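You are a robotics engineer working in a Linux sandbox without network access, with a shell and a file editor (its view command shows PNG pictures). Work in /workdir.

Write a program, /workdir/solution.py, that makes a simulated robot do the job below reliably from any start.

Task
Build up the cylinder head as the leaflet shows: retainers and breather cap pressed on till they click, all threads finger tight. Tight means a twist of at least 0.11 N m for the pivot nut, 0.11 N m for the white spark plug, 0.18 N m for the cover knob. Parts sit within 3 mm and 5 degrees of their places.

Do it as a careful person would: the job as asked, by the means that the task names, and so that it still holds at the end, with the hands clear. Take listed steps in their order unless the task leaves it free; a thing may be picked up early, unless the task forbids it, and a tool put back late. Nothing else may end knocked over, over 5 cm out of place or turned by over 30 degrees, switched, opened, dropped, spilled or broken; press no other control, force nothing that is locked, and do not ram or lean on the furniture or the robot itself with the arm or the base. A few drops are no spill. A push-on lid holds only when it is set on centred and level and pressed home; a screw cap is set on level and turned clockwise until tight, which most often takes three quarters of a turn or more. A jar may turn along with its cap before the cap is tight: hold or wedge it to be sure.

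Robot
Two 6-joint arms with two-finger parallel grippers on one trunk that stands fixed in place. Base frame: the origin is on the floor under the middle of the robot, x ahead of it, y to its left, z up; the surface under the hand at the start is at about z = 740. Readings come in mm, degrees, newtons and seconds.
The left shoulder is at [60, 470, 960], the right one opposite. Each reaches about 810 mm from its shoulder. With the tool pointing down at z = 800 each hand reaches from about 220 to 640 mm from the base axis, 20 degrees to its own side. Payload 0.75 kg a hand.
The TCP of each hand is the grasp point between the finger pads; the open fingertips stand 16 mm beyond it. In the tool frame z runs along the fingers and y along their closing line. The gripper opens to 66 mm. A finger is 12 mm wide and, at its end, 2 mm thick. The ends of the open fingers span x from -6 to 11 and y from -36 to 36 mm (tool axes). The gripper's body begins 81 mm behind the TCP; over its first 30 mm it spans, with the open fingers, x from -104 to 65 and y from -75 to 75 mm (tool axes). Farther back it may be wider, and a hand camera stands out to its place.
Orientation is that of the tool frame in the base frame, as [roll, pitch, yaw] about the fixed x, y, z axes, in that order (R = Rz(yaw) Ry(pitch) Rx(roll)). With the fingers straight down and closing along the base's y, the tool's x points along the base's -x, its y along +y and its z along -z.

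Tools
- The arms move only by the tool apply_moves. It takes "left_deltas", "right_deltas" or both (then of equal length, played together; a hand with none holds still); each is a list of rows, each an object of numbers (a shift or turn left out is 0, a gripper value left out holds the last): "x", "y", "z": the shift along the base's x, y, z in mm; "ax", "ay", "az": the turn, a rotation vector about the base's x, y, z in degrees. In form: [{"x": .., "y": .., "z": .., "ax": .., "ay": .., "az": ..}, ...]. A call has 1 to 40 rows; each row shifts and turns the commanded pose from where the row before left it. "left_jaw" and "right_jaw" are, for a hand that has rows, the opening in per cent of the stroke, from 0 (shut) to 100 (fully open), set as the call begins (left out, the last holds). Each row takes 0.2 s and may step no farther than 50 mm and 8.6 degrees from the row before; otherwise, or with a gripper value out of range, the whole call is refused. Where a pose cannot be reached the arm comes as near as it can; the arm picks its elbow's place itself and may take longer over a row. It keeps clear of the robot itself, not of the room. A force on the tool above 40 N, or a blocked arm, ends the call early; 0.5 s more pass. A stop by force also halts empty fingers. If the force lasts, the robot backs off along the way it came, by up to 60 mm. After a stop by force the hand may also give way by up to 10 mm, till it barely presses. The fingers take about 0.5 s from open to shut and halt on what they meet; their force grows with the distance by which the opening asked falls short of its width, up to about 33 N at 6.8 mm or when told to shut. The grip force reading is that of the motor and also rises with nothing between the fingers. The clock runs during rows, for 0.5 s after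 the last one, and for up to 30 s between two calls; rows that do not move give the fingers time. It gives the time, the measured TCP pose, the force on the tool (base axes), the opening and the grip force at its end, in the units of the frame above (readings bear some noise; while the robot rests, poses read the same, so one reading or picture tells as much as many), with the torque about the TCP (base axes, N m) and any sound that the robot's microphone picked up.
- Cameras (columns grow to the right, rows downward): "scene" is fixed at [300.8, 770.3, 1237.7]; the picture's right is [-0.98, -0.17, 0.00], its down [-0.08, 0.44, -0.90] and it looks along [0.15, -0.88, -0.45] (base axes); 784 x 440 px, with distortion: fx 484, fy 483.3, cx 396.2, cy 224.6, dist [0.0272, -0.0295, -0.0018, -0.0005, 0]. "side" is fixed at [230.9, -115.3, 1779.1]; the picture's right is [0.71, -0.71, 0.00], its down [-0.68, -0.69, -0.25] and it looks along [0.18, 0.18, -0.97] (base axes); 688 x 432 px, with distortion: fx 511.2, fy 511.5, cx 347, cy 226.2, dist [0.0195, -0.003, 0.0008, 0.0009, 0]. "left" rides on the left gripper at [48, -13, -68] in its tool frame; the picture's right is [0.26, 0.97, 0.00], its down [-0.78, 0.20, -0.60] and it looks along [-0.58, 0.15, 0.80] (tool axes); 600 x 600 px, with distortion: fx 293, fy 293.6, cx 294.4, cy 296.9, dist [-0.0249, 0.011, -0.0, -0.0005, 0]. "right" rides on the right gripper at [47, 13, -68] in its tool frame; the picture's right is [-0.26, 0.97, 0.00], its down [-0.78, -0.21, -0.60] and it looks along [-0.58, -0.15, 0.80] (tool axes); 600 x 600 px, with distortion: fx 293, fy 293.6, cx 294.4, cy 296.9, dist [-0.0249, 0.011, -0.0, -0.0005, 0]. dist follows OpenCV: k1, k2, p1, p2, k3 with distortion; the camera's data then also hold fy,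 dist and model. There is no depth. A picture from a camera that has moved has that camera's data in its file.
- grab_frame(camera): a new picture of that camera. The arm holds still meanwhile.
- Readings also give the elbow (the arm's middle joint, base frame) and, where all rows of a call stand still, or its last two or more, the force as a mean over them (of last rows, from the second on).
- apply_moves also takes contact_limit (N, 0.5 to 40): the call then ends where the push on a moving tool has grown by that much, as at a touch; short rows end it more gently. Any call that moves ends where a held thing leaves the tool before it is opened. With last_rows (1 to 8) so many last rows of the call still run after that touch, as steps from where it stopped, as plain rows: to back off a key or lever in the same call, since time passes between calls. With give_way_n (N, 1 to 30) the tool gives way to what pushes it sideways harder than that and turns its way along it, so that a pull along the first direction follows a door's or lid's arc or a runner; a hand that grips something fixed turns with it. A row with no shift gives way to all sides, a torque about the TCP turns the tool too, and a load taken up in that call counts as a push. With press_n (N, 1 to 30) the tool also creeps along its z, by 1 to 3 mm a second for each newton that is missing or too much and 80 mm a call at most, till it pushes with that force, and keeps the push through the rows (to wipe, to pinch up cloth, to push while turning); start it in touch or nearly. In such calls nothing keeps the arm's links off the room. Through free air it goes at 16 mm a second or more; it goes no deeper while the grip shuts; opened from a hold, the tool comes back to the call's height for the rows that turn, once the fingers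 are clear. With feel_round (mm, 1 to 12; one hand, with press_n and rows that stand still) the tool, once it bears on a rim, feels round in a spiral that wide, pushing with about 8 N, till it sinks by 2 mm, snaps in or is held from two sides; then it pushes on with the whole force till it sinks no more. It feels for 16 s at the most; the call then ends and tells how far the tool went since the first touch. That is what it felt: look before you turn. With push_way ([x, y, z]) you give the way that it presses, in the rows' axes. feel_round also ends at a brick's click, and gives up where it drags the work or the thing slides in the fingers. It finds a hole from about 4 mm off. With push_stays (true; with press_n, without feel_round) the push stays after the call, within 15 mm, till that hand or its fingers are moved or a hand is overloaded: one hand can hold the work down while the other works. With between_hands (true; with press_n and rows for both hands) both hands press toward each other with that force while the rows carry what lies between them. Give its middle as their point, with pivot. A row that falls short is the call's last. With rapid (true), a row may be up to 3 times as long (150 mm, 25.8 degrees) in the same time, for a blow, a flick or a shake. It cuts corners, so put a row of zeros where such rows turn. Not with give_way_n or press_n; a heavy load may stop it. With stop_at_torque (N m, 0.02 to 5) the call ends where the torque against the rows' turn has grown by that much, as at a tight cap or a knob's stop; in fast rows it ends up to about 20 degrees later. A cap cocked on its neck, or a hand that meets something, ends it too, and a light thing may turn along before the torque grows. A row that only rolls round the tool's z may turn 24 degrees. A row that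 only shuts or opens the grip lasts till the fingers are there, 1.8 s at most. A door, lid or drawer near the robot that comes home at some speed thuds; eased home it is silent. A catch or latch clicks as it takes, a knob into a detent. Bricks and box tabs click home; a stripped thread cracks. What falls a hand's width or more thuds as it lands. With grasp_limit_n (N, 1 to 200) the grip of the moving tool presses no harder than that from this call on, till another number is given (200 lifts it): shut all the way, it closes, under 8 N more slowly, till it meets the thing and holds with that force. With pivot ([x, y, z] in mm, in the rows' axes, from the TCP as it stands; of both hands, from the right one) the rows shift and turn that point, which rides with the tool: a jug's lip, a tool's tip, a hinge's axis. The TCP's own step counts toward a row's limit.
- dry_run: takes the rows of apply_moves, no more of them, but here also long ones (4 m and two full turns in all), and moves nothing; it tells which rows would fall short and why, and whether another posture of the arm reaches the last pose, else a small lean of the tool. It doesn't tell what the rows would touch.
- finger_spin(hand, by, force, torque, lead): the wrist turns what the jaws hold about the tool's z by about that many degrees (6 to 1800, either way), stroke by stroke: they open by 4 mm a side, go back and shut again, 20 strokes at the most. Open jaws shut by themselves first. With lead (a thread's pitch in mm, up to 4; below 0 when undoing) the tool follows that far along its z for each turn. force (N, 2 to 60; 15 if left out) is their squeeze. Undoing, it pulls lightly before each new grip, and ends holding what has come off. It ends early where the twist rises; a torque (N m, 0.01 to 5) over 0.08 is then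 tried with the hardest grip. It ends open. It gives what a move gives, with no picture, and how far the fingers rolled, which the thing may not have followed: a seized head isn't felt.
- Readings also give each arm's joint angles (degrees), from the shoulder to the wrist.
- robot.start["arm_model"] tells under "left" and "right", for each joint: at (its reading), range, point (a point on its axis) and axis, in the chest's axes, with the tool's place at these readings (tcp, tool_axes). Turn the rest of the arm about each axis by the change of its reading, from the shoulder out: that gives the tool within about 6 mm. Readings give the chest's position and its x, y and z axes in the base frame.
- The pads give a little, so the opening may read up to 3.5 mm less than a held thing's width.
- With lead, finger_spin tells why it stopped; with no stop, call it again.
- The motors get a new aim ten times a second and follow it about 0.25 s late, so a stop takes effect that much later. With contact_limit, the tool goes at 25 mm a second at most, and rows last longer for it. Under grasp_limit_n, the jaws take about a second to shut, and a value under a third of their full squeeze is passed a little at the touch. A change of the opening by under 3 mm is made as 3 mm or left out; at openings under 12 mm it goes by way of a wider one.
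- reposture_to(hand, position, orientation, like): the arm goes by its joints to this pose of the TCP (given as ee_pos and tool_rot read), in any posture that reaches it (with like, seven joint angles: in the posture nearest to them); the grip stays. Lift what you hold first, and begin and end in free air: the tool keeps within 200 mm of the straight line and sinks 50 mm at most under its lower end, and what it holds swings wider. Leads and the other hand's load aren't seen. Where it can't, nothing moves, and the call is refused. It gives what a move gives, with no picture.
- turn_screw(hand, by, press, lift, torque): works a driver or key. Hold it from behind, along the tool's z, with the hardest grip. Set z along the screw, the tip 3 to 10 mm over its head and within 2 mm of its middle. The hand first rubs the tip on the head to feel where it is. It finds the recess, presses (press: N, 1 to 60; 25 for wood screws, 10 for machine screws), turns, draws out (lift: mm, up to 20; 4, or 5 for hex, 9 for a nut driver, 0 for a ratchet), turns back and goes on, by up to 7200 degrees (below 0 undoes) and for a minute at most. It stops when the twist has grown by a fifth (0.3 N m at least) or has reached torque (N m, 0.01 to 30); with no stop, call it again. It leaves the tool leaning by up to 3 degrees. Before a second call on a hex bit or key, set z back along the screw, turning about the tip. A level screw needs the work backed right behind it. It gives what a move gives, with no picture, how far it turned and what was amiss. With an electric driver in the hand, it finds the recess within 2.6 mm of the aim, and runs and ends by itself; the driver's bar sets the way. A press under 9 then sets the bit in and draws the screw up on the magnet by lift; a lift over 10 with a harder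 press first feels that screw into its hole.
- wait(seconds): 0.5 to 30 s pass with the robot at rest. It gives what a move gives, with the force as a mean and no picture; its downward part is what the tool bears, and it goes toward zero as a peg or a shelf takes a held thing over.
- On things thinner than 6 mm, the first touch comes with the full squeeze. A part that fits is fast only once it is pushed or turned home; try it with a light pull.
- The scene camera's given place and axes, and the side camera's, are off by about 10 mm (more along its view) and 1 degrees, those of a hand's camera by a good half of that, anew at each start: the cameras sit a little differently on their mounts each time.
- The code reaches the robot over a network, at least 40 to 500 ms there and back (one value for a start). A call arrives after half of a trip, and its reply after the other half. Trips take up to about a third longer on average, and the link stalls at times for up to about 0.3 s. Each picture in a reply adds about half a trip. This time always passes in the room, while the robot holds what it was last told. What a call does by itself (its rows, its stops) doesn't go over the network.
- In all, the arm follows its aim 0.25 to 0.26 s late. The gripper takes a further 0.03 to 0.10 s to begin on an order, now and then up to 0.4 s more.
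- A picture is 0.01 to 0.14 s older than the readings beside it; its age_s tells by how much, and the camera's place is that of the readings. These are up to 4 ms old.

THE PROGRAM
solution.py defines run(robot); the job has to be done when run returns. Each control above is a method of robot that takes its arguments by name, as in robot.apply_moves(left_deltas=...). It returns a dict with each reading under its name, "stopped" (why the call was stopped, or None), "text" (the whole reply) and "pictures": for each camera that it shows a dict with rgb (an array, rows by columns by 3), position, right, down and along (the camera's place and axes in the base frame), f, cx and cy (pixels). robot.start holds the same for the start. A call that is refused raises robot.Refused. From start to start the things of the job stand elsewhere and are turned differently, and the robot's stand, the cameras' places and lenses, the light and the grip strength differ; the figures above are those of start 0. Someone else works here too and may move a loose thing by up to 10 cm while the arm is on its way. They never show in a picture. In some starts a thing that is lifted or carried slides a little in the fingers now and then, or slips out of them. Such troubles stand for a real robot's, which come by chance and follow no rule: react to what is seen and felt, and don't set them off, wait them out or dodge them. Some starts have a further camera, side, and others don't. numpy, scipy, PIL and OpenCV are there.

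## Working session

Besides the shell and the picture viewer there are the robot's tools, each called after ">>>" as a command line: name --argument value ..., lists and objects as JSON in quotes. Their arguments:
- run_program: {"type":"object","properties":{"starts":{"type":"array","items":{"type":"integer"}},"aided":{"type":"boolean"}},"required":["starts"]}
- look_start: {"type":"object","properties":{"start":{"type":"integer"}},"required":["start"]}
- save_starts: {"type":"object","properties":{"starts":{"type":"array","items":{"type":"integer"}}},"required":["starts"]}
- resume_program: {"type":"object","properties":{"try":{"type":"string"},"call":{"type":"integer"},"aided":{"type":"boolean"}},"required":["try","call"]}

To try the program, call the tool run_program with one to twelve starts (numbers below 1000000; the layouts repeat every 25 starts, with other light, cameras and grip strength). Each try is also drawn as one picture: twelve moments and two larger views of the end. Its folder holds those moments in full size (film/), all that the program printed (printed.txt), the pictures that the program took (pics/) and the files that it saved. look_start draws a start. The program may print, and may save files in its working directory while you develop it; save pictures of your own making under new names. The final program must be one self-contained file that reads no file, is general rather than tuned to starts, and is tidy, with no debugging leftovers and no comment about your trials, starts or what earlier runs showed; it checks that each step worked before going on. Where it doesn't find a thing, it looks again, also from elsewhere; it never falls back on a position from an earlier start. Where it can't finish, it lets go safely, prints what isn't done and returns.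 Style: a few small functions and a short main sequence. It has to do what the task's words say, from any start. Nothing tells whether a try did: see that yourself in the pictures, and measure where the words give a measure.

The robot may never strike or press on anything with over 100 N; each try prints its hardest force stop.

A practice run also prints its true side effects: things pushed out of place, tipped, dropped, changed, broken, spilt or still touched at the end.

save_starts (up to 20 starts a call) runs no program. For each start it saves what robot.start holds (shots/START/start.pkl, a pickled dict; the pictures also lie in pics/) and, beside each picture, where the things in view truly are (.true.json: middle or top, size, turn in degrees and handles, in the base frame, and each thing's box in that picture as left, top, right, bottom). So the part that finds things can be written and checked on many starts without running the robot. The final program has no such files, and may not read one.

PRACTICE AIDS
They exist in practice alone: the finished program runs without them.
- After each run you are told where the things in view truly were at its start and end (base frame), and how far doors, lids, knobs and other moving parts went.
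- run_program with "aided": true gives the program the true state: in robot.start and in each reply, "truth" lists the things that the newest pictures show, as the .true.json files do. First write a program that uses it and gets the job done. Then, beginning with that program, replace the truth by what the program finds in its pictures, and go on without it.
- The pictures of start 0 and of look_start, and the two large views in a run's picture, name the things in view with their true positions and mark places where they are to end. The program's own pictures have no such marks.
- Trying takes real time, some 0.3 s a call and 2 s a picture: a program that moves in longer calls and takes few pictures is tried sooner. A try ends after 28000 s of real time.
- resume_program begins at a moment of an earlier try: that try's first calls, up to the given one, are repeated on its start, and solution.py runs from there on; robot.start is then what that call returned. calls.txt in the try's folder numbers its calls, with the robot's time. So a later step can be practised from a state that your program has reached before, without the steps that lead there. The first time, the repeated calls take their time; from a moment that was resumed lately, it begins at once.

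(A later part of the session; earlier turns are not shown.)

```bash
cd /workdir; for r in runs/026_* runs/027_*; do n=$(grep -c "gasket#" $r/log.txt); [ $n -gt 0 ] && echo "$r $n" && awk '/== gasket/{f=1} /== cover/{f=0} f' $r/log.txt | grep -E "plan|SETBACK|inspect|aside|caught" | cut -c1-170; done
```

```text
runs/026_start77 7
664  plan gasket right cost 12 lean -9 w 9 gap 18.86309994544018 final True tilt 9
675 !! SETBACK gasket the fingers did not close on the gasket F [3.3, 1.7, -2.0] T [-0.03, 0.12, -0.08] gap 0.0  
677  plan gasket right cost 11 lean -9 w 9 gap 20.141686021817023 final True tilt 9
680  plan gasket right cost 11 lean -9 w 9 gap 25.141686021817023 final True tilt 9
691 !! SETBACK gasket stopped in row 2 (right hand): the held thing left the tool; the commanded pose is now the measured one F [-1.4, -0.1, -0.3] T [-0.03, -0.08, -0.06]
699  plan gasket right cost 14 lean -9 w 9 gap 20.141686021817023 final True tilt 9
708 !! SETBACK gasket the fingers did not close on the gasket F [0.8, -1.0, -4.5] T [0.07, -0.05, 0.03] gap 0.0  
710  plan gasket right cost 17 lean -9 w 9 gap 20.122508682042465 final True tilt 8
736  inspect 0.77 False [ 18.8   0.8 104.2] tilt 2.7 yaw -1 |true [ 21.   2. 107.] err [-2.1 -1.2 -0.8] yaw 179 tilt 7
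736 !! SETBACK gasket the gasket does not sit right F [0.4, 1.5, -4.8] T [0.09, -0.07, -0.04] gap 15.3  
737  plan gasket right cost 24 lean 18 w 9 gap 17.79914694628981 final True tilt 18
768  inspect 0.70 True [17.7  0.5 99. ] tilt 0.7 yaw -0 |true [ 21.   0. 105.] err [-3.3  0.5 -4. ] yaw -180 tilt 5
runs/026_start86 2
494  plan gasket right cost 12 lean -9 w 9 gap 23.86309994544018 final True tilt 9
501 !! SETBACK gasket the fingers did not close on the gasket F [0.1, -0.5, 2.5] T [0.06, 0.05, -0.14] gap 0.0  
503  plan gasket right cost 11 lean -9 w 9 gap 25.141686021817023 final True tilt 9
541  inspect 0.75 True [18.   0.3 98.6] tilt 0.5 yaw -180 |true [ 18.   0. 100.] err [0.  0.3 0.6] yaw 0 tilt 0
runs/026_start98 11
1203  plan gasket left cost 19 lean 18 w 9 gap 24.924574493485643 final True tilt 18
1231  inspect 0.71 False [ 21.    1.1 104.7] tilt 4.6 yaw -2 |true [ 21.   0. 105.] err [0.2 1.1 1.6] yaw -1 tilt 5
1231 !! SETBACK gasket the gasket does not sit right F [0.8, -0.4, -3.8] T [-0.06, -0.1, -0.08] gap 14.0  
1233  plan gasket left cost 19 lean 18 w 9 gap 16.895040208316836 final True tilt 23
1247 !! SETBACK gasket the fingers did not close on the gasket F [-3.6, 3.6, 0.0] T [0.05, 0.03, -0.14] gap 0.0  
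1249  plan gasket left cost 22 lean 18 w 9 gap 16.895040208316836 final True tilt 21
1264 !! SETBACK gasket the fingers did not close on the gasket F [-0.6, -0.5, 2.4] T [-0.1, -0.11, -0.04] gap 0.0  
1266  plan gasket left cost 19 lean 18 w 9 gap 16.895040208316836 final True tilt 19
1281 !! SETBACK gasket the fingers did not close on the gasket F [-4.2, 5.5, 8.0] T [0.04, -0.08, -0.01] gap 0.0  
1284  plan gasket left cost 24 lean 18 w 9 gap 16.895040208316836 final True tilt 20
1300 !! SETBACK gasket the fingers did not close on the gasket F [-0.9, 0.1, 9.5] T [-0.14, -0.01, -0.01] gap 3.8  
1303  plan gasket left cost 22 lean 18 w 9 gap 16.895040208316836 final True tilt 21
1319 !! SETBACK gasket the fingers did not close on the gasket F [-0.6, -2.7, 10.7] T [-0.17, -0.06, 0.0] gap 2.8  
1322  plan gasket left cost 20 lean 18 w 9 gap 16.895040208316836 final True tilt 20
1325 !! SETBACK gasket the hand does not come free F [0.3, -0.4, -4.3] T [-0.07, -0.04, -0.03] gap 10.8  
1327  plan gasket left cost 24 lean 18 w 9 gap 16.895040208316836 final True tilt 20
1330 !! SETBACK gasket the hand does not come free F [2.5, -3.1, -2.5] T [-0.01, -0.11, -0.06] gap 10.8  
1332  plan gasket left cost 29 lean 18 w 9 gap 16.895040208316836 final True tilt 20
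1346 !! SETBACK gasket the fingers did not close on the gasket F [-2.6, 5.3, 10.6] T [0.02, 0.01, 0.0] gap 0.0  
1349  plan gasket left cost 21 lean 18 w 9 gap 16.895040208316836 final True tilt 21
1352 !! SETBACK gasket the hand does not come free F [3.1, -2.1, -3.1] T [0.08, 0.03, -0.05] gap 8.0  
1354  plan gasket left cost 30 lean 18 w 9 gap 16.895040208316836 final True tilt 21
1357 !! SETBACK gasket the hand does not come free F [2.7, -2.4, -4.1] T [0.16, 0.07, -0.06] gap 8.0  
runs/027_start101 6
806  plan gasket right cost 20 lean -9 w 9 gap 24.983987204259062 final True tilt 9
843   caught [-26.1 -38.4 111.1] roll -91.3 F [-1.3, -0.4, 12.2] T [-0.05, -0.14, 0.03] gap 9.6   [ 14.5  -0.7 109.1]
861   caught [-22.3 -37.  112. ] roll -91.2 F [-9.2, -7.1, 12.6] T [0.11, -0.08, 0.06] gap 9.6   [ 18.9   1.  111.4]
876   caught [-21.7 -35.9 112.9] roll -92.9 F [-8.8, -5.8, 12.7] T [0.0, -0.04, 0.01] gap 9.6   [ 19.3   2.4 113.5]
885   caught [-21.4 -36.6 112.9] roll -92.4 F [-9.6, -7.9, 12.2] T [0.05, -0.09, 0.06] gap 9.6   [ 20.    1.4 112.6]
897   caught [-22.7 -35.1 112.7] roll -92.5 F [-8.5, -6.4, 13.2] T [-0.26, 0.07, -0.04] gap 9.6   [ 18.5   2.5 113.9]
909   caught [-23.3 -37.  111.8] roll -92.9 F [-10.6, -8.5, 11.9] T [0.08, -0.11, 0.01] gap 9.6   [ 17.9   0.9 111.4]
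921   caught [-22.  -37.8 111.8] roll -92.0 F [-10.4, -7.2, 12.6] T [0.08, -0.14, 0.02] gap 9.6   [ 19.4   0.1 112.9]
924 !! SETBACK gasket the gasket does not go in F [-1.8, -1.0, -4.8] T [0.05, -0.08, -0.1] gap 9.6  
953   caught [-25.  -38.2 111.4] roll -92.4 F [-3.4, -2.6, 6.8] T [0.05, -0.17, 0.01] gap 9.6   [ 16.2  -0.6 111.6]
971   caught [-24.1 -38.  111.6] roll -93.1 F [-2.4, -0.7, 8.4] T [0.06, -0.21, -0.04] gap 9.6   [ 16.5   0.3 109.9]
989   caught [-24.6 -38.1 111.3] roll -92.6 F [0.8, 0.1, 11.9] T [0.11, -0.23, 0.09] gap 9.6   [ 16.4  -0.5 111.8]
1010   caught [-23.9 -38.8 111.7] roll -93.5 F [-1.3, -2.0, 11.0] T [-0.02, -0.16, -0.07] gap 9.6   [ 17.   -0.6 109.9]
1031   caught [-24.2 -37.  111.4] roll -94.2 F [-1.7, -2.5, 13.4] T [0.02, -0.15, 0.06] gap 9.6   [ 16.8   0.7 112.7]
1052   caught [-24.4 -38.4 111.5] roll -96.1 F [-0.4, -0.4, 12.0] T [0.06, -0.1, 0.01] gap 9.6   [ 15.7   0.2 110.7]
1064   caught [-22.  -37.8 111.7] roll -94.5 F [-10.2, -7.4, 13.1] T [0.08, -0.09, 0.09] gap 9.6   [ 19.2   0.1 112.9]
1067 !! SETBACK gasket the gasket does not go in F [-0.7, 0.7, -4.5] T [0.0, -0.08, -0.06] gap 9.6  
1081  aside [-69.4 186.7   0. ] tilt 0.0 yaw 180 0.51 |true [-73.5 185.5   4. ] err [ 4.1  1.1 -2. ] yaw 178 tilt 1
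1081  plan gasket right cost 24 lean 0 w 9 gap 21.0 final True tilt 0
1127  inspect 0.95 True [18.4 -0.7 98. ] tilt 0.3 yaw 179 |true [ 18.    0.6 100. ] err [ 0.5 -1.3  0. ] yaw 178 tilt 0
runs/027_start103 19
795  plan gasket left cost 21 lean -9 w 9 gap 26.873764768692777 final True tilt 9
835   caught [-23.9  37.8 111.8] roll 80.1 F [-2.8, 2.7, 7.6] T [-0.14, -0.27, -0.06] gap 9.6   [ 16.8  -0.1 109. ]
865   caught [-23.3  37.8 112.1] roll 79.9 F [-0.5, 3.8, 12.5] T [-0.14, -0.44, -0.17] gap 9.6   [ 18.    0.5 107.7]
892   caught [-23.4  37.6 112.1] roll 80.5 F [-3.3, 7.2, 14.3] T [-0.2, -0.47, -0.04] gap 9.6   [ 18.1   0.7 107.4]
922   caught [-22.8  37.6 112. ] roll 81.6 F [-5.3, 6.9, 16.6] T [-0.17, -0.52, -0.07] gap 9.6   [ 18.5   0.6 106.9]
934   caught [-21.7  37.9 111.9] roll 83.8 F [-9.4, 11.3, 16.7] T [-0.28, -0.23, -0.01] gap 9.6   [ 18.9  -0.2 108.9]
946   caught [-22.5  36.9 111.6] roll 84.5 F [-9.8, 10.3, 14.1] T [-0.15, -0.35, 0.09] gap 9.6   [ 17.8  -1.5 109.1]
961   caught [-23.2  36.9 111.7] roll 84.8 F [-5.8, 5.7, 15.9] T [-0.11, -0.52, 0.05] gap 9.6   [ 17.6  -1.  108.5]
964 !! SETBACK gasket the gasket does not go in F [-7.7, 6.7, -2.3] T [0.05, -0.1, 0.09] gap 9.6  
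996   caught [-21.3  36.  112.2] roll 71.7 F [-6.0, 6.7, 12.7] T [0.0, -0.02, -0.09] gap 9.6   [ 19.9  -1.4 114.8]
1011   caught [-22.4  36.4 112. ] roll 72.1 F [-2.4, 3.1, 9.9] T [-0.15, -0.23, 0.0] gap 9.6   [ 18.8  -1.  114.6]
1026   caught [-24.6  36.3 111.5] roll 72.6 F [-4.0, 4.1, 8.2] T [-0.1, -0.21, 0.05] gap 9.6   [ 16.7  -1.4 113.4]
1038   caught [-21.4  36.5 112.1] roll 72.2 F [-6.4, 5.0, 10.9] T [0.02, 0.11, -0.07] gap 9.6   [ 19.5  -1.3 114.3]
1056   caught [-28.6  38.2 104. ] roll 71.6 F [-0.3, 2.5, 5.0] T [-0.14, -0.09, -0.15] gap 9.6   [ 12.7   1.2 107. ]
1071   caught [-28.6  37.6 105.8] roll 71.7 F [-2.5, 3.6, 1.5] T [0.07, -0.04, 0.01] gap 9.6   [ 13.2   0.6 106.4]
1083   caught [-22.3  34.9 112.2] roll 71.7 F [-9.0, 10.9, 13.5] T [-0.19, -0.15, -0.08] gap 9.6   [ 19.   -2.5 114. ]
1086 !! SETBACK gasket the gasket does not go in F [-1.8, 2.3, -3.2] T [0.05, 0.04, -0.01] gap 9.6  
1101  aside [-130.4  -34.2   11. ] tilt 0.0 yaw -29 0.54 |true [-132.2  -33.4   88. ] err [  1.9  -0.7 -75. ] yaw -28 tilt 2
1101  plan gasket left cost 31 lean -9 w 9 gap 20.02940321130919 final True tilt 9
1103  plan gasket left cost 24 lean -9 w 9 gap 26.873764768692777 final True tilt 9
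1105 !! SETBACK gasket the gasket does not lie as was thought F [-6.0, 9.8, -1.5] T [-0.06, -0.14, -0.1] gap 65.4  
1113  plan gasket left cost 30 lean -9 w 9 gap 29.147741520843848 final True tilt 9
1121 !! SETBACK gasket the fingers did not close on the gasket F [1.5, -1.9, 1.4] T [0.07, 0.07, 0.0] gap 0.0  
1124  plan gasket left cost 27 lean -9 w 9 gap 29.147741520843848 final True tilt 5
1127 !! SETBACK gasket the gasket does not lie as was thought F [6.6, -10.6, -2.5] T [-0.02, 0.08, -0.08] gap 66.0  
1136  plan gasket left cost 29 lean -9 w 9 gap 26.873764768692777 final True tilt 9
1140 !! SETBACK gasket the gasket does not lie as was thought F [1.1, -0.7, 2.3] T [0.12, -0.01, -0.09] gap 66.0  
1148  plan gasket left cost 31 lean -9 w 9 gap 29.147741520843848 final True tilt 9
1159 !! SETBACK gasket the fingers did not close on the gasket F [5.4, -9.8, -3.3] T [0.11, 0.08, -0.1] gap 0.0  
1162  plan gasket left cost 27 lean -9 w 9 gap 25.02940321130919 final True tilt 12
1165 !! SETBACK gasket the gasket does not lie as was thought F [-0.2, -0.2, 2.0] T [0.05, 0.04, 0.1] gap 66.0  
1174  plan gasket left cost 31 lean -9 w 9 gap 25.02940321130919 final True tilt 9
1182 !! SETBACK gasket the fingers did not close on the gasket F [-3.5, 8.1, 3.2] T [0.13, -0.01, -0.03] gap 0.0  
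1184  plan gasket left cost 28 lean 0 w 9 gap 21.0 final True tilt 6
1187  plan gasket left cost 29 lean -9 w 9 gap 20.02940321130919 final True tilt 9
1194 !! SETBACK gasket the fingers did not close on the gasket F [-3.0, 9.3, 2.7] T [0.03, -0.01, 0.02] gap 0.0  
1197  plan gasket left cost 33 lean 18 w 9 gap 24.123875185930217 final True tilt 14
1200  plan gasket left cost 32 lean -9 w 9 gap 20.02940321130919 final True tilt 9
1209 !! SETBACK gasket the fingers did not close on the gasket F [-1.5, 6.3, 2.2] T [0.11, 0.01, -0.07] gap 0.0  
1211  plan gasket left cost 29 lean -9 w 9 gap 26.873764768692777 final True tilt 1
1214  plan gasket left cost 45 lean -9 w 9 gap 16.0 final True tilt 9
1216  plan gasket left cost 47 lean -9 w 9 gap 16.0 final True tilt 9
1253   caught [-23.9   0.9 121.1] roll -139.9 F [-0.7, 2.0, -0.4] T [-0.04, 0.05, -0.07] gap 7.5   [ 19.8   0.7 110.1]
1276  inspect 0.87 True [18.5 -0.2 97.9] tilt 0.2 yaw -180 |true [ 17.    0.4 100. ] err [ 1.5 -0.6 -0.1] yaw -178 tilt 0
runs/027_start106 12
673  plan gasket right cost 20 lean -9 w 9 gap 24.983987204259062 final True tilt 9
698   caught [-21.3 -37.7 112. ] roll -77.9 F [-7.3, -6.3, 12.9] T [-0.03, 0.17, 0.08] gap 9.5   [ 19.3   0.9 111.5]
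707   caught [-22.2 -35.7 111.7] roll -75.9 F [-8.9, -6.5, 12.7] T [0.13, -0.09, 0.13] gap 9.5   [ 19.4   1.1 113.1]
716   caught [-21.7 -36.  111.8] roll -78.1 F [-8.3, -7.6, 12.9] T [0.0, -0.04, 0.13] gap 9.5   [ 19.7   0.9 112.5]
725   caught [-21.1 -35.7 111.8] roll -78.1 F [-6.6, -4.4, 12.5] T [-0.03, 0.05, -0.05] gap 9.5   [ 20.3   1.1 112.5]
743   caught [-21.7 -35.1 111.5] roll -78.3 F [-8.3, -7.0, 13.2] T [-0.01, -0.05, -0.02] gap 9.5   [ 19.7   1.8 113.3]
752   caught [-23.1 -36.2 111.4] roll -78.7 F [-8.7, -5.5, 14.8] T [-0.15, 0.05, -0.09] gap 9.5   [ 18.1   0.8 112.6]
761   caught [-22.1 -36.9 111.7] roll -78.5 F [-8.1, -5.7, 15.0] T [-0.04, 0.18, -0.01] gap 9.5   [ 19.6   0.  112.3]
764 !! SETBACK gasket the gasket does not go in F [0.2, 1.2, -4.7] T [0.15, -0.02, -0.15] gap 9.5  
796   caught [-21.5 -35.8 112.1] roll -74.6 F [-7.9, -6.5, 13.0] T [0.0, -0.02, 0.04] gap 9.5   [ 20.    1.3 112.3]
805   caught [-21.7 -35.8 112.2] roll -75.3 F [-8.6, -5.8, 9.5] T [0.13, -0.07, 0.08] gap 9.5   [ 19.7   1.3 111.4]
823   caught [-21.8 -36.4 112.1] roll -75.1 F [-7.3, -4.6, 12.8] T [-0.08, 0.02, -0.1] gap 9.5   [ 19.7   0.7 111.8]
832   caught [-20.8 -36.2 112.1] roll -75.2 F [-9.1, -6.9, 13.2] T [0.16, -0.23, -0.04] gap 9.5   [ 21.    0.6 111.4]
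862   caught [-22.5 -36.2 112.1] roll -77.8 F [-0.2, -0.3, 12.5] T [0.17, -0.25, -0.03] gap 9.5   [ 18.8   0.9 109.8]
874   caught [-21.8 -36.  112. ] roll -76.0 F [-7.9, -6.8, 12.9] T [0.14, -0.07, 0.04] gap 9.5   [ 19.6   1.4 111.9]
892   caught [-21.2 -36.5 112.1] roll -76.5 F [-8.9, -5.6, 12.7] T [0.02, 0.1, -0.01] gap 9.5   [ 19.9   1.1 111.2]
895 !! SETBACK gasket the gasket does not go in F [-2.4, -2.2, -4.3] T [0.01, -0.1, -0.06] gap 9.5  
902 !! SETBACK gasket the gasket can't be put there as it is held F [-1.0, -0.1, -5.2] T [0.01, -0.15, -0.08] gap 9.5  
907 !! SETBACK gasket the gasket can't be put there as it is held F [-2.7, 0.1, -3.2] T [-0.04, -0.01, -0.1] gap 9.5  
919  aside [-75.7 128.7  11. ] tilt 0.0 yaw 155 0.56 |true [-75.5 126.4  16. ] err [-0.2  2.2 -3. ] yaw 152 tilt 2
919  plan gasket right cost 20 lean -9 w 9 gap 24.983987204259062 final True tilt 9
932 !! SETBACK gasket the fingers did not close on the gasket F [-3.0, -10.1, 2.4] T [0.14, -0.01, -0.09] gap 0.0  
934  plan gasket right cost 27 lean 18 w 9 gap 24.123875185930217 final True tilt 20
944 !! SETBACK gasket the fingers did not close on the gasket F [-1.2, -1.5, 2.1] T [-0.03, 0.11, -0.12] gap 0.0  
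947  plan gasket right cost 26 lean 9 w 9 gap 21.0 final True tilt 8
955 !! SETBACK gasket the fingers did not close on the gasket F [2.0, 2.1, 2.1] T [-0.11, 0.07, 0.06] gap 0.0  
957  plan gasket right cost 27 lean 0 w 9 gap 21.0 final True tilt 5
969 !! SETBACK gasket the fingers did not close on the gasket F [0.7, 1.6, -0.4] T [0.03, 0.07, -0.14] gap 0.0  
971  plan gasket right cost 28 lean 0 w 9 gap 21.0 final True tilt 9
1009  inspect 0.86 True [18.1  0.4 97.8] tilt 0.6 yaw 180 |true [ 18.   -0.4 100. ] err [ 0.1  0.7 -0.2] yaw -2 tilt 0
runs/027_start107 12
987  plan gasket right cost 20 lean -9 w 9 gap 24.983987204259062 final True tilt 9
998 !! SETBACK gasket stopped in row 6 (right hand): the held thing left the tool; the commanded pose is now the measured one F [-1.7, -0.4, -1.9] T [-0.11, 0.05, -0.02] 
1006  plan gasket right cost 20 lean -9 w 9 gap 24.983987204259062 final True tilt 9
1015 !! SETBACK gasket the fingers did not close on the gasket F [1.2, 0.6, -1.3] T [-0.05, 0.15, -0.04] gap 0.0  
1017  plan gasket right cost 29 lean -9 w 9 gap 24.983987204259062 final True tilt 6
1029 !! SETBACK gasket the fingers did not close on the gasket F [-0.5, -1.5, -4.0] T [0.06, -0.06, -0.11] gap 0.0  
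1031  plan gasket right cost 24 lean -9 w 9 gap 24.983987204259062 final True tilt 6
1091   caught [-27.1 -38.4 103.9] roll -80.6 F [-6.4, -4.0, 16.5] T [-0.35, 0.04, 0.04] gap 9.4   [ 14.5  -1.4 105.9]
1106   caught [-22.  -35.1 112.2] roll -80.1 F [-8.4, -8.0, 10.1] T [0.04, -0.17, -0.03] gap 9.4   [ 19.7   1.8 114.6]
1121   caught [-25.4 -36.7 110.4] roll -80.6 F [-5.6, -4.7, 10.0] T [0.1, -0.27, -0.06] gap 9.4   [ 16.2   0.4 110.7]
1148   caught [-26.3 -39.8 104.7] roll -82.8 F [-3.8, -3.0, 17.5] T [-0.22, 0.17, 0.11] gap 9.4   [ 13.2  -2.8 103.3]
1172   caught [-24.3 -36.7 110. ] roll -84.1 F [-2.9, -2.8, 12.2] T [0.16, -0.34, 0.01] gap 9.4   [ 17.5   0.3 110.2]
1184   caught [-24.  -36.5 109.7] roll -83.8 F [-11.0, -8.7, 7.5] T [0.02, -0.15, -0.08] gap 9.4   [ 18.2   0.  111.2]
1202   caught [-24.3 -39.4 109.6] roll -84.8 F [-3.4, -2.8, 10.0] T [0.04, -0.24, 0.01] gap 9.4   [ 16.8  -2.1 111.1]
1205 !! SETBACK gasket the gasket does not go in F [0.6, 0.9, -4.3] T [-0.1, 0.04, -0.09] gap 9.4  
1246   caught [-23.6 -37.3 110.4] roll -84.3 F [2.7, 1.8, 15.0] T [0.12, -0.27, -0.06] gap 9.4   [ 17.8  -0.3 112.9]
1267   caught [-24.1 -37.1 110.4] roll -84.0 F [-0.2, -1.3, 14.0] T [0.01, -0.15, 0.0] gap 9.4   [ 17.4  -0.2 112.9]
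1291   caught [-23.4 -37.8 110.1] roll -85.0 F [-2.7, -3.0, 13.0] T [0.13, -0.27, -0.1] gap 9.4   [ 17.5  -0.1 114. ]
1297   caught [-20.5 -36.3 112.3] roll -85.3 F [-7.7, -8.0, 11.1] T [0.03, 0.02, -0.02] gap 9.4   [ 20.4   1.7 115.7]
1318   caught [-23.9 -37.2 110.1] roll -85.4 F [-3.4, -3.7, 12.3] T [-0.02, -0.09, -0.09] gap 9.4   [ 17.4   0.3 113.4]
1330   caught [-24.  -36.5 110. ] roll -84.5 F [-10.6, -9.7, 8.4] T [0.12, -0.04, 0.04] gap 9.4   [ 17.6   0.5 114.8]
1354   caught [-23.  -37.8 110. ] roll -84.5 F [-8.3, -8.0, 8.0] T [0.04, -0.11, 0.06] gap 9.4   [ 18.5  -0.4 114.4]
1357 !! SETBACK gasket the gasket does not go in F [2.6, 3.7, -2.6] T [-0.1, 0.08, -0.09] gap 9.4  
1372  aside [  11.  -245.2   21. ] tilt 0.0 yaw 60 0.40 |true [   7. -247.   25.] err [ 4.   1.8 -2. ] yaw -120 tilt 4
1372  plan gasket right cost 21 lean -9 w 9 gap 24.983987204259062 final True tilt 9
1374  plan gasket right cost 29 lean 0 w 9 gap 25.141686021817023 final True tilt 0
1409   caught [-20.  -38.5 112.6] roll -98.1 F [-8.5, -7.1, 7.0] T [-0.04, 0.06, -0.15] gap 9.4   [ 19.4   0.8 108.4]
1427   caught [-20.3 -38.5 112. ] roll -98.2 F [-10.8, -7.8, 8.5] T [-0.07, -0.21, -0.2] gap 9.4   [ 19.2   0.8 107.9]
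1445   caught [-21.5 -39.6 111.7] roll -97.8 F [-1.5, -1.4, 13.4] T [0.19, -0.24, 0.07] gap 9.4   [ 17.4  -0.  106.3]
1475   caught [-20.3 -40.  111.3] roll -99.0 F [0.3, 0.8, 11.8] T [0.11, -0.09, 0.06] gap 9.4   [ 18.2   0.  107.5]
1496   caught [-20.7 -38.5 111.4] roll -98.6 F [-4.0, -1.7, 11.8] T [0.13, -0.21, -0.12] gap 9.4   [ 17.9   1.4 107.4]
1508   caught [-20.4 -39.  111.6] roll -99.8 F [-9.7, -8.3, 5.0] T [-0.03, -0.19, -0.22] gap 9.4   [ 18.7   0.5 107.8]
1532   caught [-18.8 -39.2 111.5] roll -99.8 F [-9.5, -6.9, 9.2] T [0.1, -0.11, -0.23] gap 9.4   [ 20.    0.3 107. ]
1535 !! SETBACK gasket the gasket does not go in F [-2.0, -1.2, -4.1] T [0.14, -0.07, 0.07] gap 9.4  
runs/027_start110 3
1306  plan gasket right cost 20 lean -9 w 9 gap 24.983987204259062 final True tilt 9
1336   caught [-21.7 -36.8 112.1] roll -77.6 F [-2.9, -2.2, 7.3] T [-0.07, 0.05, -0.03] gap 9.5   [ 19.2   1.2 114.7]
1351   caught [-25.2 -38.4 111.4] roll -77.7 F [1.5, 3.4, 8.1] T [0.16, -0.13, -0.07] gap 9.5   [ 15.7  -0.4 113.5]
1363   caught [-20.  -36.2 112.2] roll -77.6 F [1.6, 2.3, 8.1] T [-0.04, 0.09, 0.07] gap 9.5   [ 20.7   1.7 114.9]
1384   caught [-19.5 -37.2 111.8] roll -77.8 F [1.0, 1.0, 7.7] T [-0.08, 0.02, -0.07] gap 9.5   [ 21.1   0.8 115.1]
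1408   caught [-25.  -36.6 111.3] roll -78.1 F [-2.5, -0.9, 11.6] T [-0.14, 0.18, 0.03] gap 9.5   [ 15.1   1.7 114.9]
1432   caught [-25.8 -38.8 110.8] roll -76.1 F [-8.4, -8.4, 12.8] T [0.08, -0.06, -0.03] gap 9.5   [ 15.1  -0.8 114.6]
1456   caught [-21.5 -39.  112.3] roll -77.7 F [-1.1, 0.9, 9.0] T [-0.11, 0.08, -0.08] gap 9.5   [ 19.    0.1 115.2]
1459 !! SETBACK gasket the gasket does not go in F [5.5, 8.3, -2.5] T [-0.06, 0.1, -0.04] gap 9.5  
1485   caught [-21.9 -36.1 112.1] roll -78.4 F [-3.8, -4.7, 7.4] T [0.12, 0.0, 0.1] gap 9.5   [ 19.1   2.1 113.9]
1500   caught [-24.7 -38.4 111.4] roll -78.3 F [4.5, 4.6, 8.1] T [0.16, -0.19, -0.05] gap 9.5   [ 16.1  -0.3 113.3]
1521   caught [-25.  -38.7 111.4] roll -78.5 F [3.0, 4.5, 11.4] T [0.09, -0.11, -0.08] gap 9.5   [ 16.3  -0.9 112.3]
1533   caught [-20.5 -37.  112.1] roll -79.1 F [-2.3, -1.9, 7.7] T [-0.1, 0.03, -0.01] gap 9.5   [ 20.5   1.3 114.3]
1554   caught [-24.6 -38.1 111.3] roll -79.7 F [4.4, 4.8, 13.3] T [0.08, -0.14, -0.02] gap 9.5   [ 16.    0.2 114.2]
1572   caught [-24.5 -38.9 111.4] roll -80.1 F [4.5, 6.1, 9.0] T [0.01, -0.02, -0.09] gap 9.5   [ 16.   -0.5 113.1]
1587   caught [-21.9 -38.2 111.9] roll -79.6 F [-1.1, 0.1, 9.4] T [-0.08, 0.09, -0.07] gap 9.5   [ 19.3  -0.3 113.2]
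1590 !! SETBACK gasket the gasket does not go in F [6.7, 8.2, -1.7] T [-0.05, 0.08, -0.05] gap 9.5  
runs/027_start112 6
658  plan gasket right cost 20 lean -9 w 9 gap 24.983987204259062 final True tilt 9
689   caught [-20.2 -36.8 121.2] roll -91.8 F [-7.0, -7.1, 6.4] T [0.12, -0.27, -0.05] gap 9.6   [ 19.1   0.8 110.6]
701   caught [-20.9 -36.1 122.6] roll -91.1 F [-0.5, -0.3, 5.1] T [-0.08, 0.06, -0.03] gap 9.6   [ 18.8   1.3 111.6]
725   caught [-22.3 -38.1 117.3] roll -92.2 F [5.7, 2.6, 7.5] T [-0.01, -0.33, -0.19] gap 9.6   [ 17.8  -0.5 107.1]
737   caught [-19.5 -37.2 121.5] roll -92.3 F [-6.1, -4.5, 7.3] T [0.19, -0.16, 0.01] gap 9.6   [ 20.1   0.3 110.7]
749   caught [-21.6 -34.6 123.6] roll -92.7 F [-0.5, -0.2, 5.3] T [-0.02, 0.07, 0.05] gap 9.6   [ 18.1   2.7 113.3]
758   caught [-22.3 -35.6 121.8] roll -92.5 F [-1.3, -1.1, 3.9] T [-0.08, 0.03, -0.03] gap 9.6   [ 17.5   1.9 110.4]
770   caught [-24.3 -39.9 117.8] roll -94.0 F [4.2, 5.1, 1.7] T [0.04, -0.12, -0.08] gap 9.6   [ 14.6  -1.6 108.9]
773 !! SETBACK gasket the gasket does not go in F [1.1, 2.1, -3.8] T [0.09, -0.09, -0.05] gap 9.6  
799   caught [-21.5 -36.5 111.7] roll -93.5 F [-4.0, -3.2, 9.5] T [0.02, 0.11, 0.05] gap 9.6   [ 19.    1.6 115.7]
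817   caught [-23.4 -39.6 111.5] roll -94.5 F [5.0, 5.0, 10.0] T [-0.11, 0.04, -0.04] gap 9.6   [ 16.8  -1.1 115.7]
829   caught [-20.8 -37.1 111.8] roll -94.7 F [0.5, 1.0, 8.8] T [-0.11, 0.09, -0.03] gap 9.6   [ 19.8   1.2 115.7]
850   caught [-20.4 -37.6 111.9] roll -94.3 F [-3.5, -1.9, 8.4] T [-0.03, 0.12, -0.06] gap 9.6   [ 20.4   0.9 115.8]
874   caught [-23.4 -37.5 111.3] roll -94.5 F [6.1, 5.7, 5.8] T [-0.02, -0.01, -0.05] gap 9.6   [ 16.7   0.5 116.6]
889   caught [-21.4 -36.9 111.6] roll -95.5 F [-2.2, -1.1, 6.7] T [-0.07, 0.03, -0.01] gap 9.6   [ 18.6   1.5 116. ]
907   caught [-23.6 -40.5 111.4] roll -95.7 F [2.2, 3.5, 7.4] T [0.13, -0.08, -0.07] gap 9.6   [ 16.4  -1.9 114.6]
910 !! SETBACK gasket the gasket does not go in F [-0.4, 0.5, -4.9] T [0.02, -0.06, -0.09] gap 9.6  
925  aside [-139.5  168.4    0. ] tilt 0.0 yaw 150 0.52 |true [-139.  166.    7.] err [-0.5  2.4 -5. ] yaw 150 tilt 1
925  plan gasket right cost 29 lean 0 w 9 gap 21.0 final True tilt 0
968  inspect 0.96 True [18.1 -0.3 98. ] tilt 0.4 yaw -180 |true [ 17.   1. 100.] err [ 1.1 -1.3 -0. ] yaw -180 tilt 0
runs/027_start113 2
1147  plan gasket left cost 30 lean 18 w 9 gap 21.0 final True tilt 18
1201  inspect 0.87 True [18.1  0.8 98.1] tilt 0.4 yaw 180 |true [ 18.   1. 100.] err [ 0.1 -0.2  0.1] yaw 0 tilt 0
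runs/027_start114 6
1088  plan gasket right cost 20 lean -9 w 9 gap 24.983987204259062 final True tilt 9
1115   caught [-22.8 -35.7 111.6] roll -74.7 F [-8.7, -6.2, 12.1] T [-0.14, 0.01, -0.04] gap 9.6   [ 18.7   1.3 114.5]
1127   caught [-22.9 -36.2 111.7] roll -75.2 F [-9.3, -7.2, 14.1] T [-0.17, 0.2, 0.01] gap 9.6   [ 18.4   1.2 114.2]
1139   caught [-23.1 -35.9 111.8] roll -75.6 F [5.1, 5.0, 6.6] T [0.01, -0.15, -0.07] gap 9.6   [ 18.4   1.4 113.8]
1151   caught [-21.4 -36.5 112. ] roll -77.2 F [-0.9, -0.6, 5.8] T [-0.02, -0.11, -0.04] gap 9.6   [ 20.    1.  113.5]
1163   caught [-20.7 -35.2 111.9] roll -78.7 F [-6.6, -3.9, 10.5] T [0.01, -0.1, 0.11] gap 9.6   [ 20.3   2.8 113.5]
1178   caught [-24.  -35.9 111.6] roll -77.9 F [-6.8, -3.5, 12.3] T [-0.19, 0.07, -0.06] gap 9.6   [ 17.8   1.2 112.4]
1199   caught [-22.2 -37.6 111.6] roll -79.0 F [-9.4, -7.5, 12.6] T [0.04, -0.09, 0.03] gap 9.6   [ 18.8   0.2 114.9]
1202 !! SETBACK gasket the gasket does not go in F [-0.8, 0.5, -4.5] T [-0.03, 0.0, -0.01] gap 9.6  
1230   caught [-22.5 -36.4 111.9] roll -79.5 F [-3.7, -2.1, 12.1] T [-0.11, 0.15, -0.08] gap 9.6   [ 18.8   1.4 112.4]
1239   caught [-22.1 -35.9 111.8] roll -79.2 F [-6.7, -4.1, 12.8] T [-0.15, 0.07, -0.05] gap 9.6   [ 19.6   1.6 112.6]
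1248   caught [-21.4 -35.9 111.9] roll -80.2 F [-5.7, -4.1, 10.4] T [-0.01, -0.06, 0.08] gap 9.6   [ 19.9   2.1 112.5]
1260   caught [-21.4 -36.6 111.8] roll -80.4 F [-5.0, -3.0, 10.8] T [-0.1, 0.08, -0.05] gap 9.6   [ 20.    1.2 112.4]
1287   caught [-26.7 -36.9 111. ] roll -79.4 F [0.5, 0.6, 8.0] T [-0.04, -0.15, 0.0] gap 9.6   [ 15.2   0.5 110.6]
1302   caught [-23.7 -36.1 111.7] roll -80.2 F [-3.8, -3.7, 11.1] T [0.03, 0.0, 0.06] gap 9.6   [ 18.    1.5 111.2]
1311   caught [-23.2 -37.1 111.7] roll -79.6 F [-7.0, -4.9, 11.3] T [0.0, 0.05, 0.08] gap 9.6   [ 18.4   0.2 111.7]
1314 !! SETBACK gasket the gasket does not go in F [-0.9, -0.1, -4.7] T [0.0, -0.08, -0.06] gap 9.6  
1330  aside [  30.3 -113.3   21. ] tilt 0.0 yaw -179 0.53 |true [  31.9 -112.    24. ] err [-1.6 -1.2 -1. ] yaw 177 tilt 0
1330  plan gasket right cost 29 lean 0 w 9 gap 21.0 final True tilt 0
1364   caught [-24.2   2.  121.2] roll -51.5 F [0.3, 0.7, 4.3] T [-0.17, -0.05, -0.06] gap 7.2   [ 20.4   2.3 111.5]
1396  inspect 0.95 True [18.6 -0.8 97.3] tilt 1.1 yaw 180 |true [ 18.    0.3 100. ] err [ 0.6 -1.1 -0.7] yaw -4 tilt 0
runs/027_start117 9
1416  plan gasket left cost 21 lean -9 w 9 gap 26.873764768692777 final True tilt 9
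1427 !! SETBACK gasket stopped in row 5 (left hand): the held thing left the tool; the commanded pose is now the measured one F [-2.9, 5.3, -2.5] T [-0.03, -0.08, -0.15] 
1437  plan gasket left cost 22 lean -9 w 9 gap 21.873764768692777 final True tilt 9
1440 !! SETBACK gasket the gasket does not lie as was thought F [-4.5, 8.7, 1.3] T [0.06, 0.1, -0.04] gap 66.0  
1467  plan gasket left cost 22 lean -9 w 9 gap 26.873764768692777 final True tilt 9
1469  plan gasket left cost 27 lean 0 w 9 gap 21.0 final True tilt 13
1478 !! SETBACK gasket stopped in row 4 (left hand): the held thing left the tool; the commanded pose is now the measured one F [-4.9, 8.8, -0.1] T [-0.03, -0.07, 0.01] g
1527  inspect 0.81 False [18.6 -1.7 94.2] tilt 4.3 yaw -178 |true [-41.4 -97.6  19. ] err [60.1 95.8 77.2] yaw 7 tilt 13
1527 !! SETBACK gasket the gasket does not sit right F [0.1, 0.0, -4.4] T [-0.07, -0.16, 0.1] gap 12.9  
1536  inspect 0.85 False [18.3  0.  94.3] tilt 0.7 yaw 0 |true [-41.4 -97.6  19. ] err [59.7 97.7 77.3] yaw 7 tilt 13
1562 !! SETBACK gasket the gasket is not to be seen F [-5.3, 5.4, -0.2] T [-0.06, -0.01, -0.12] gap 65.6  
```

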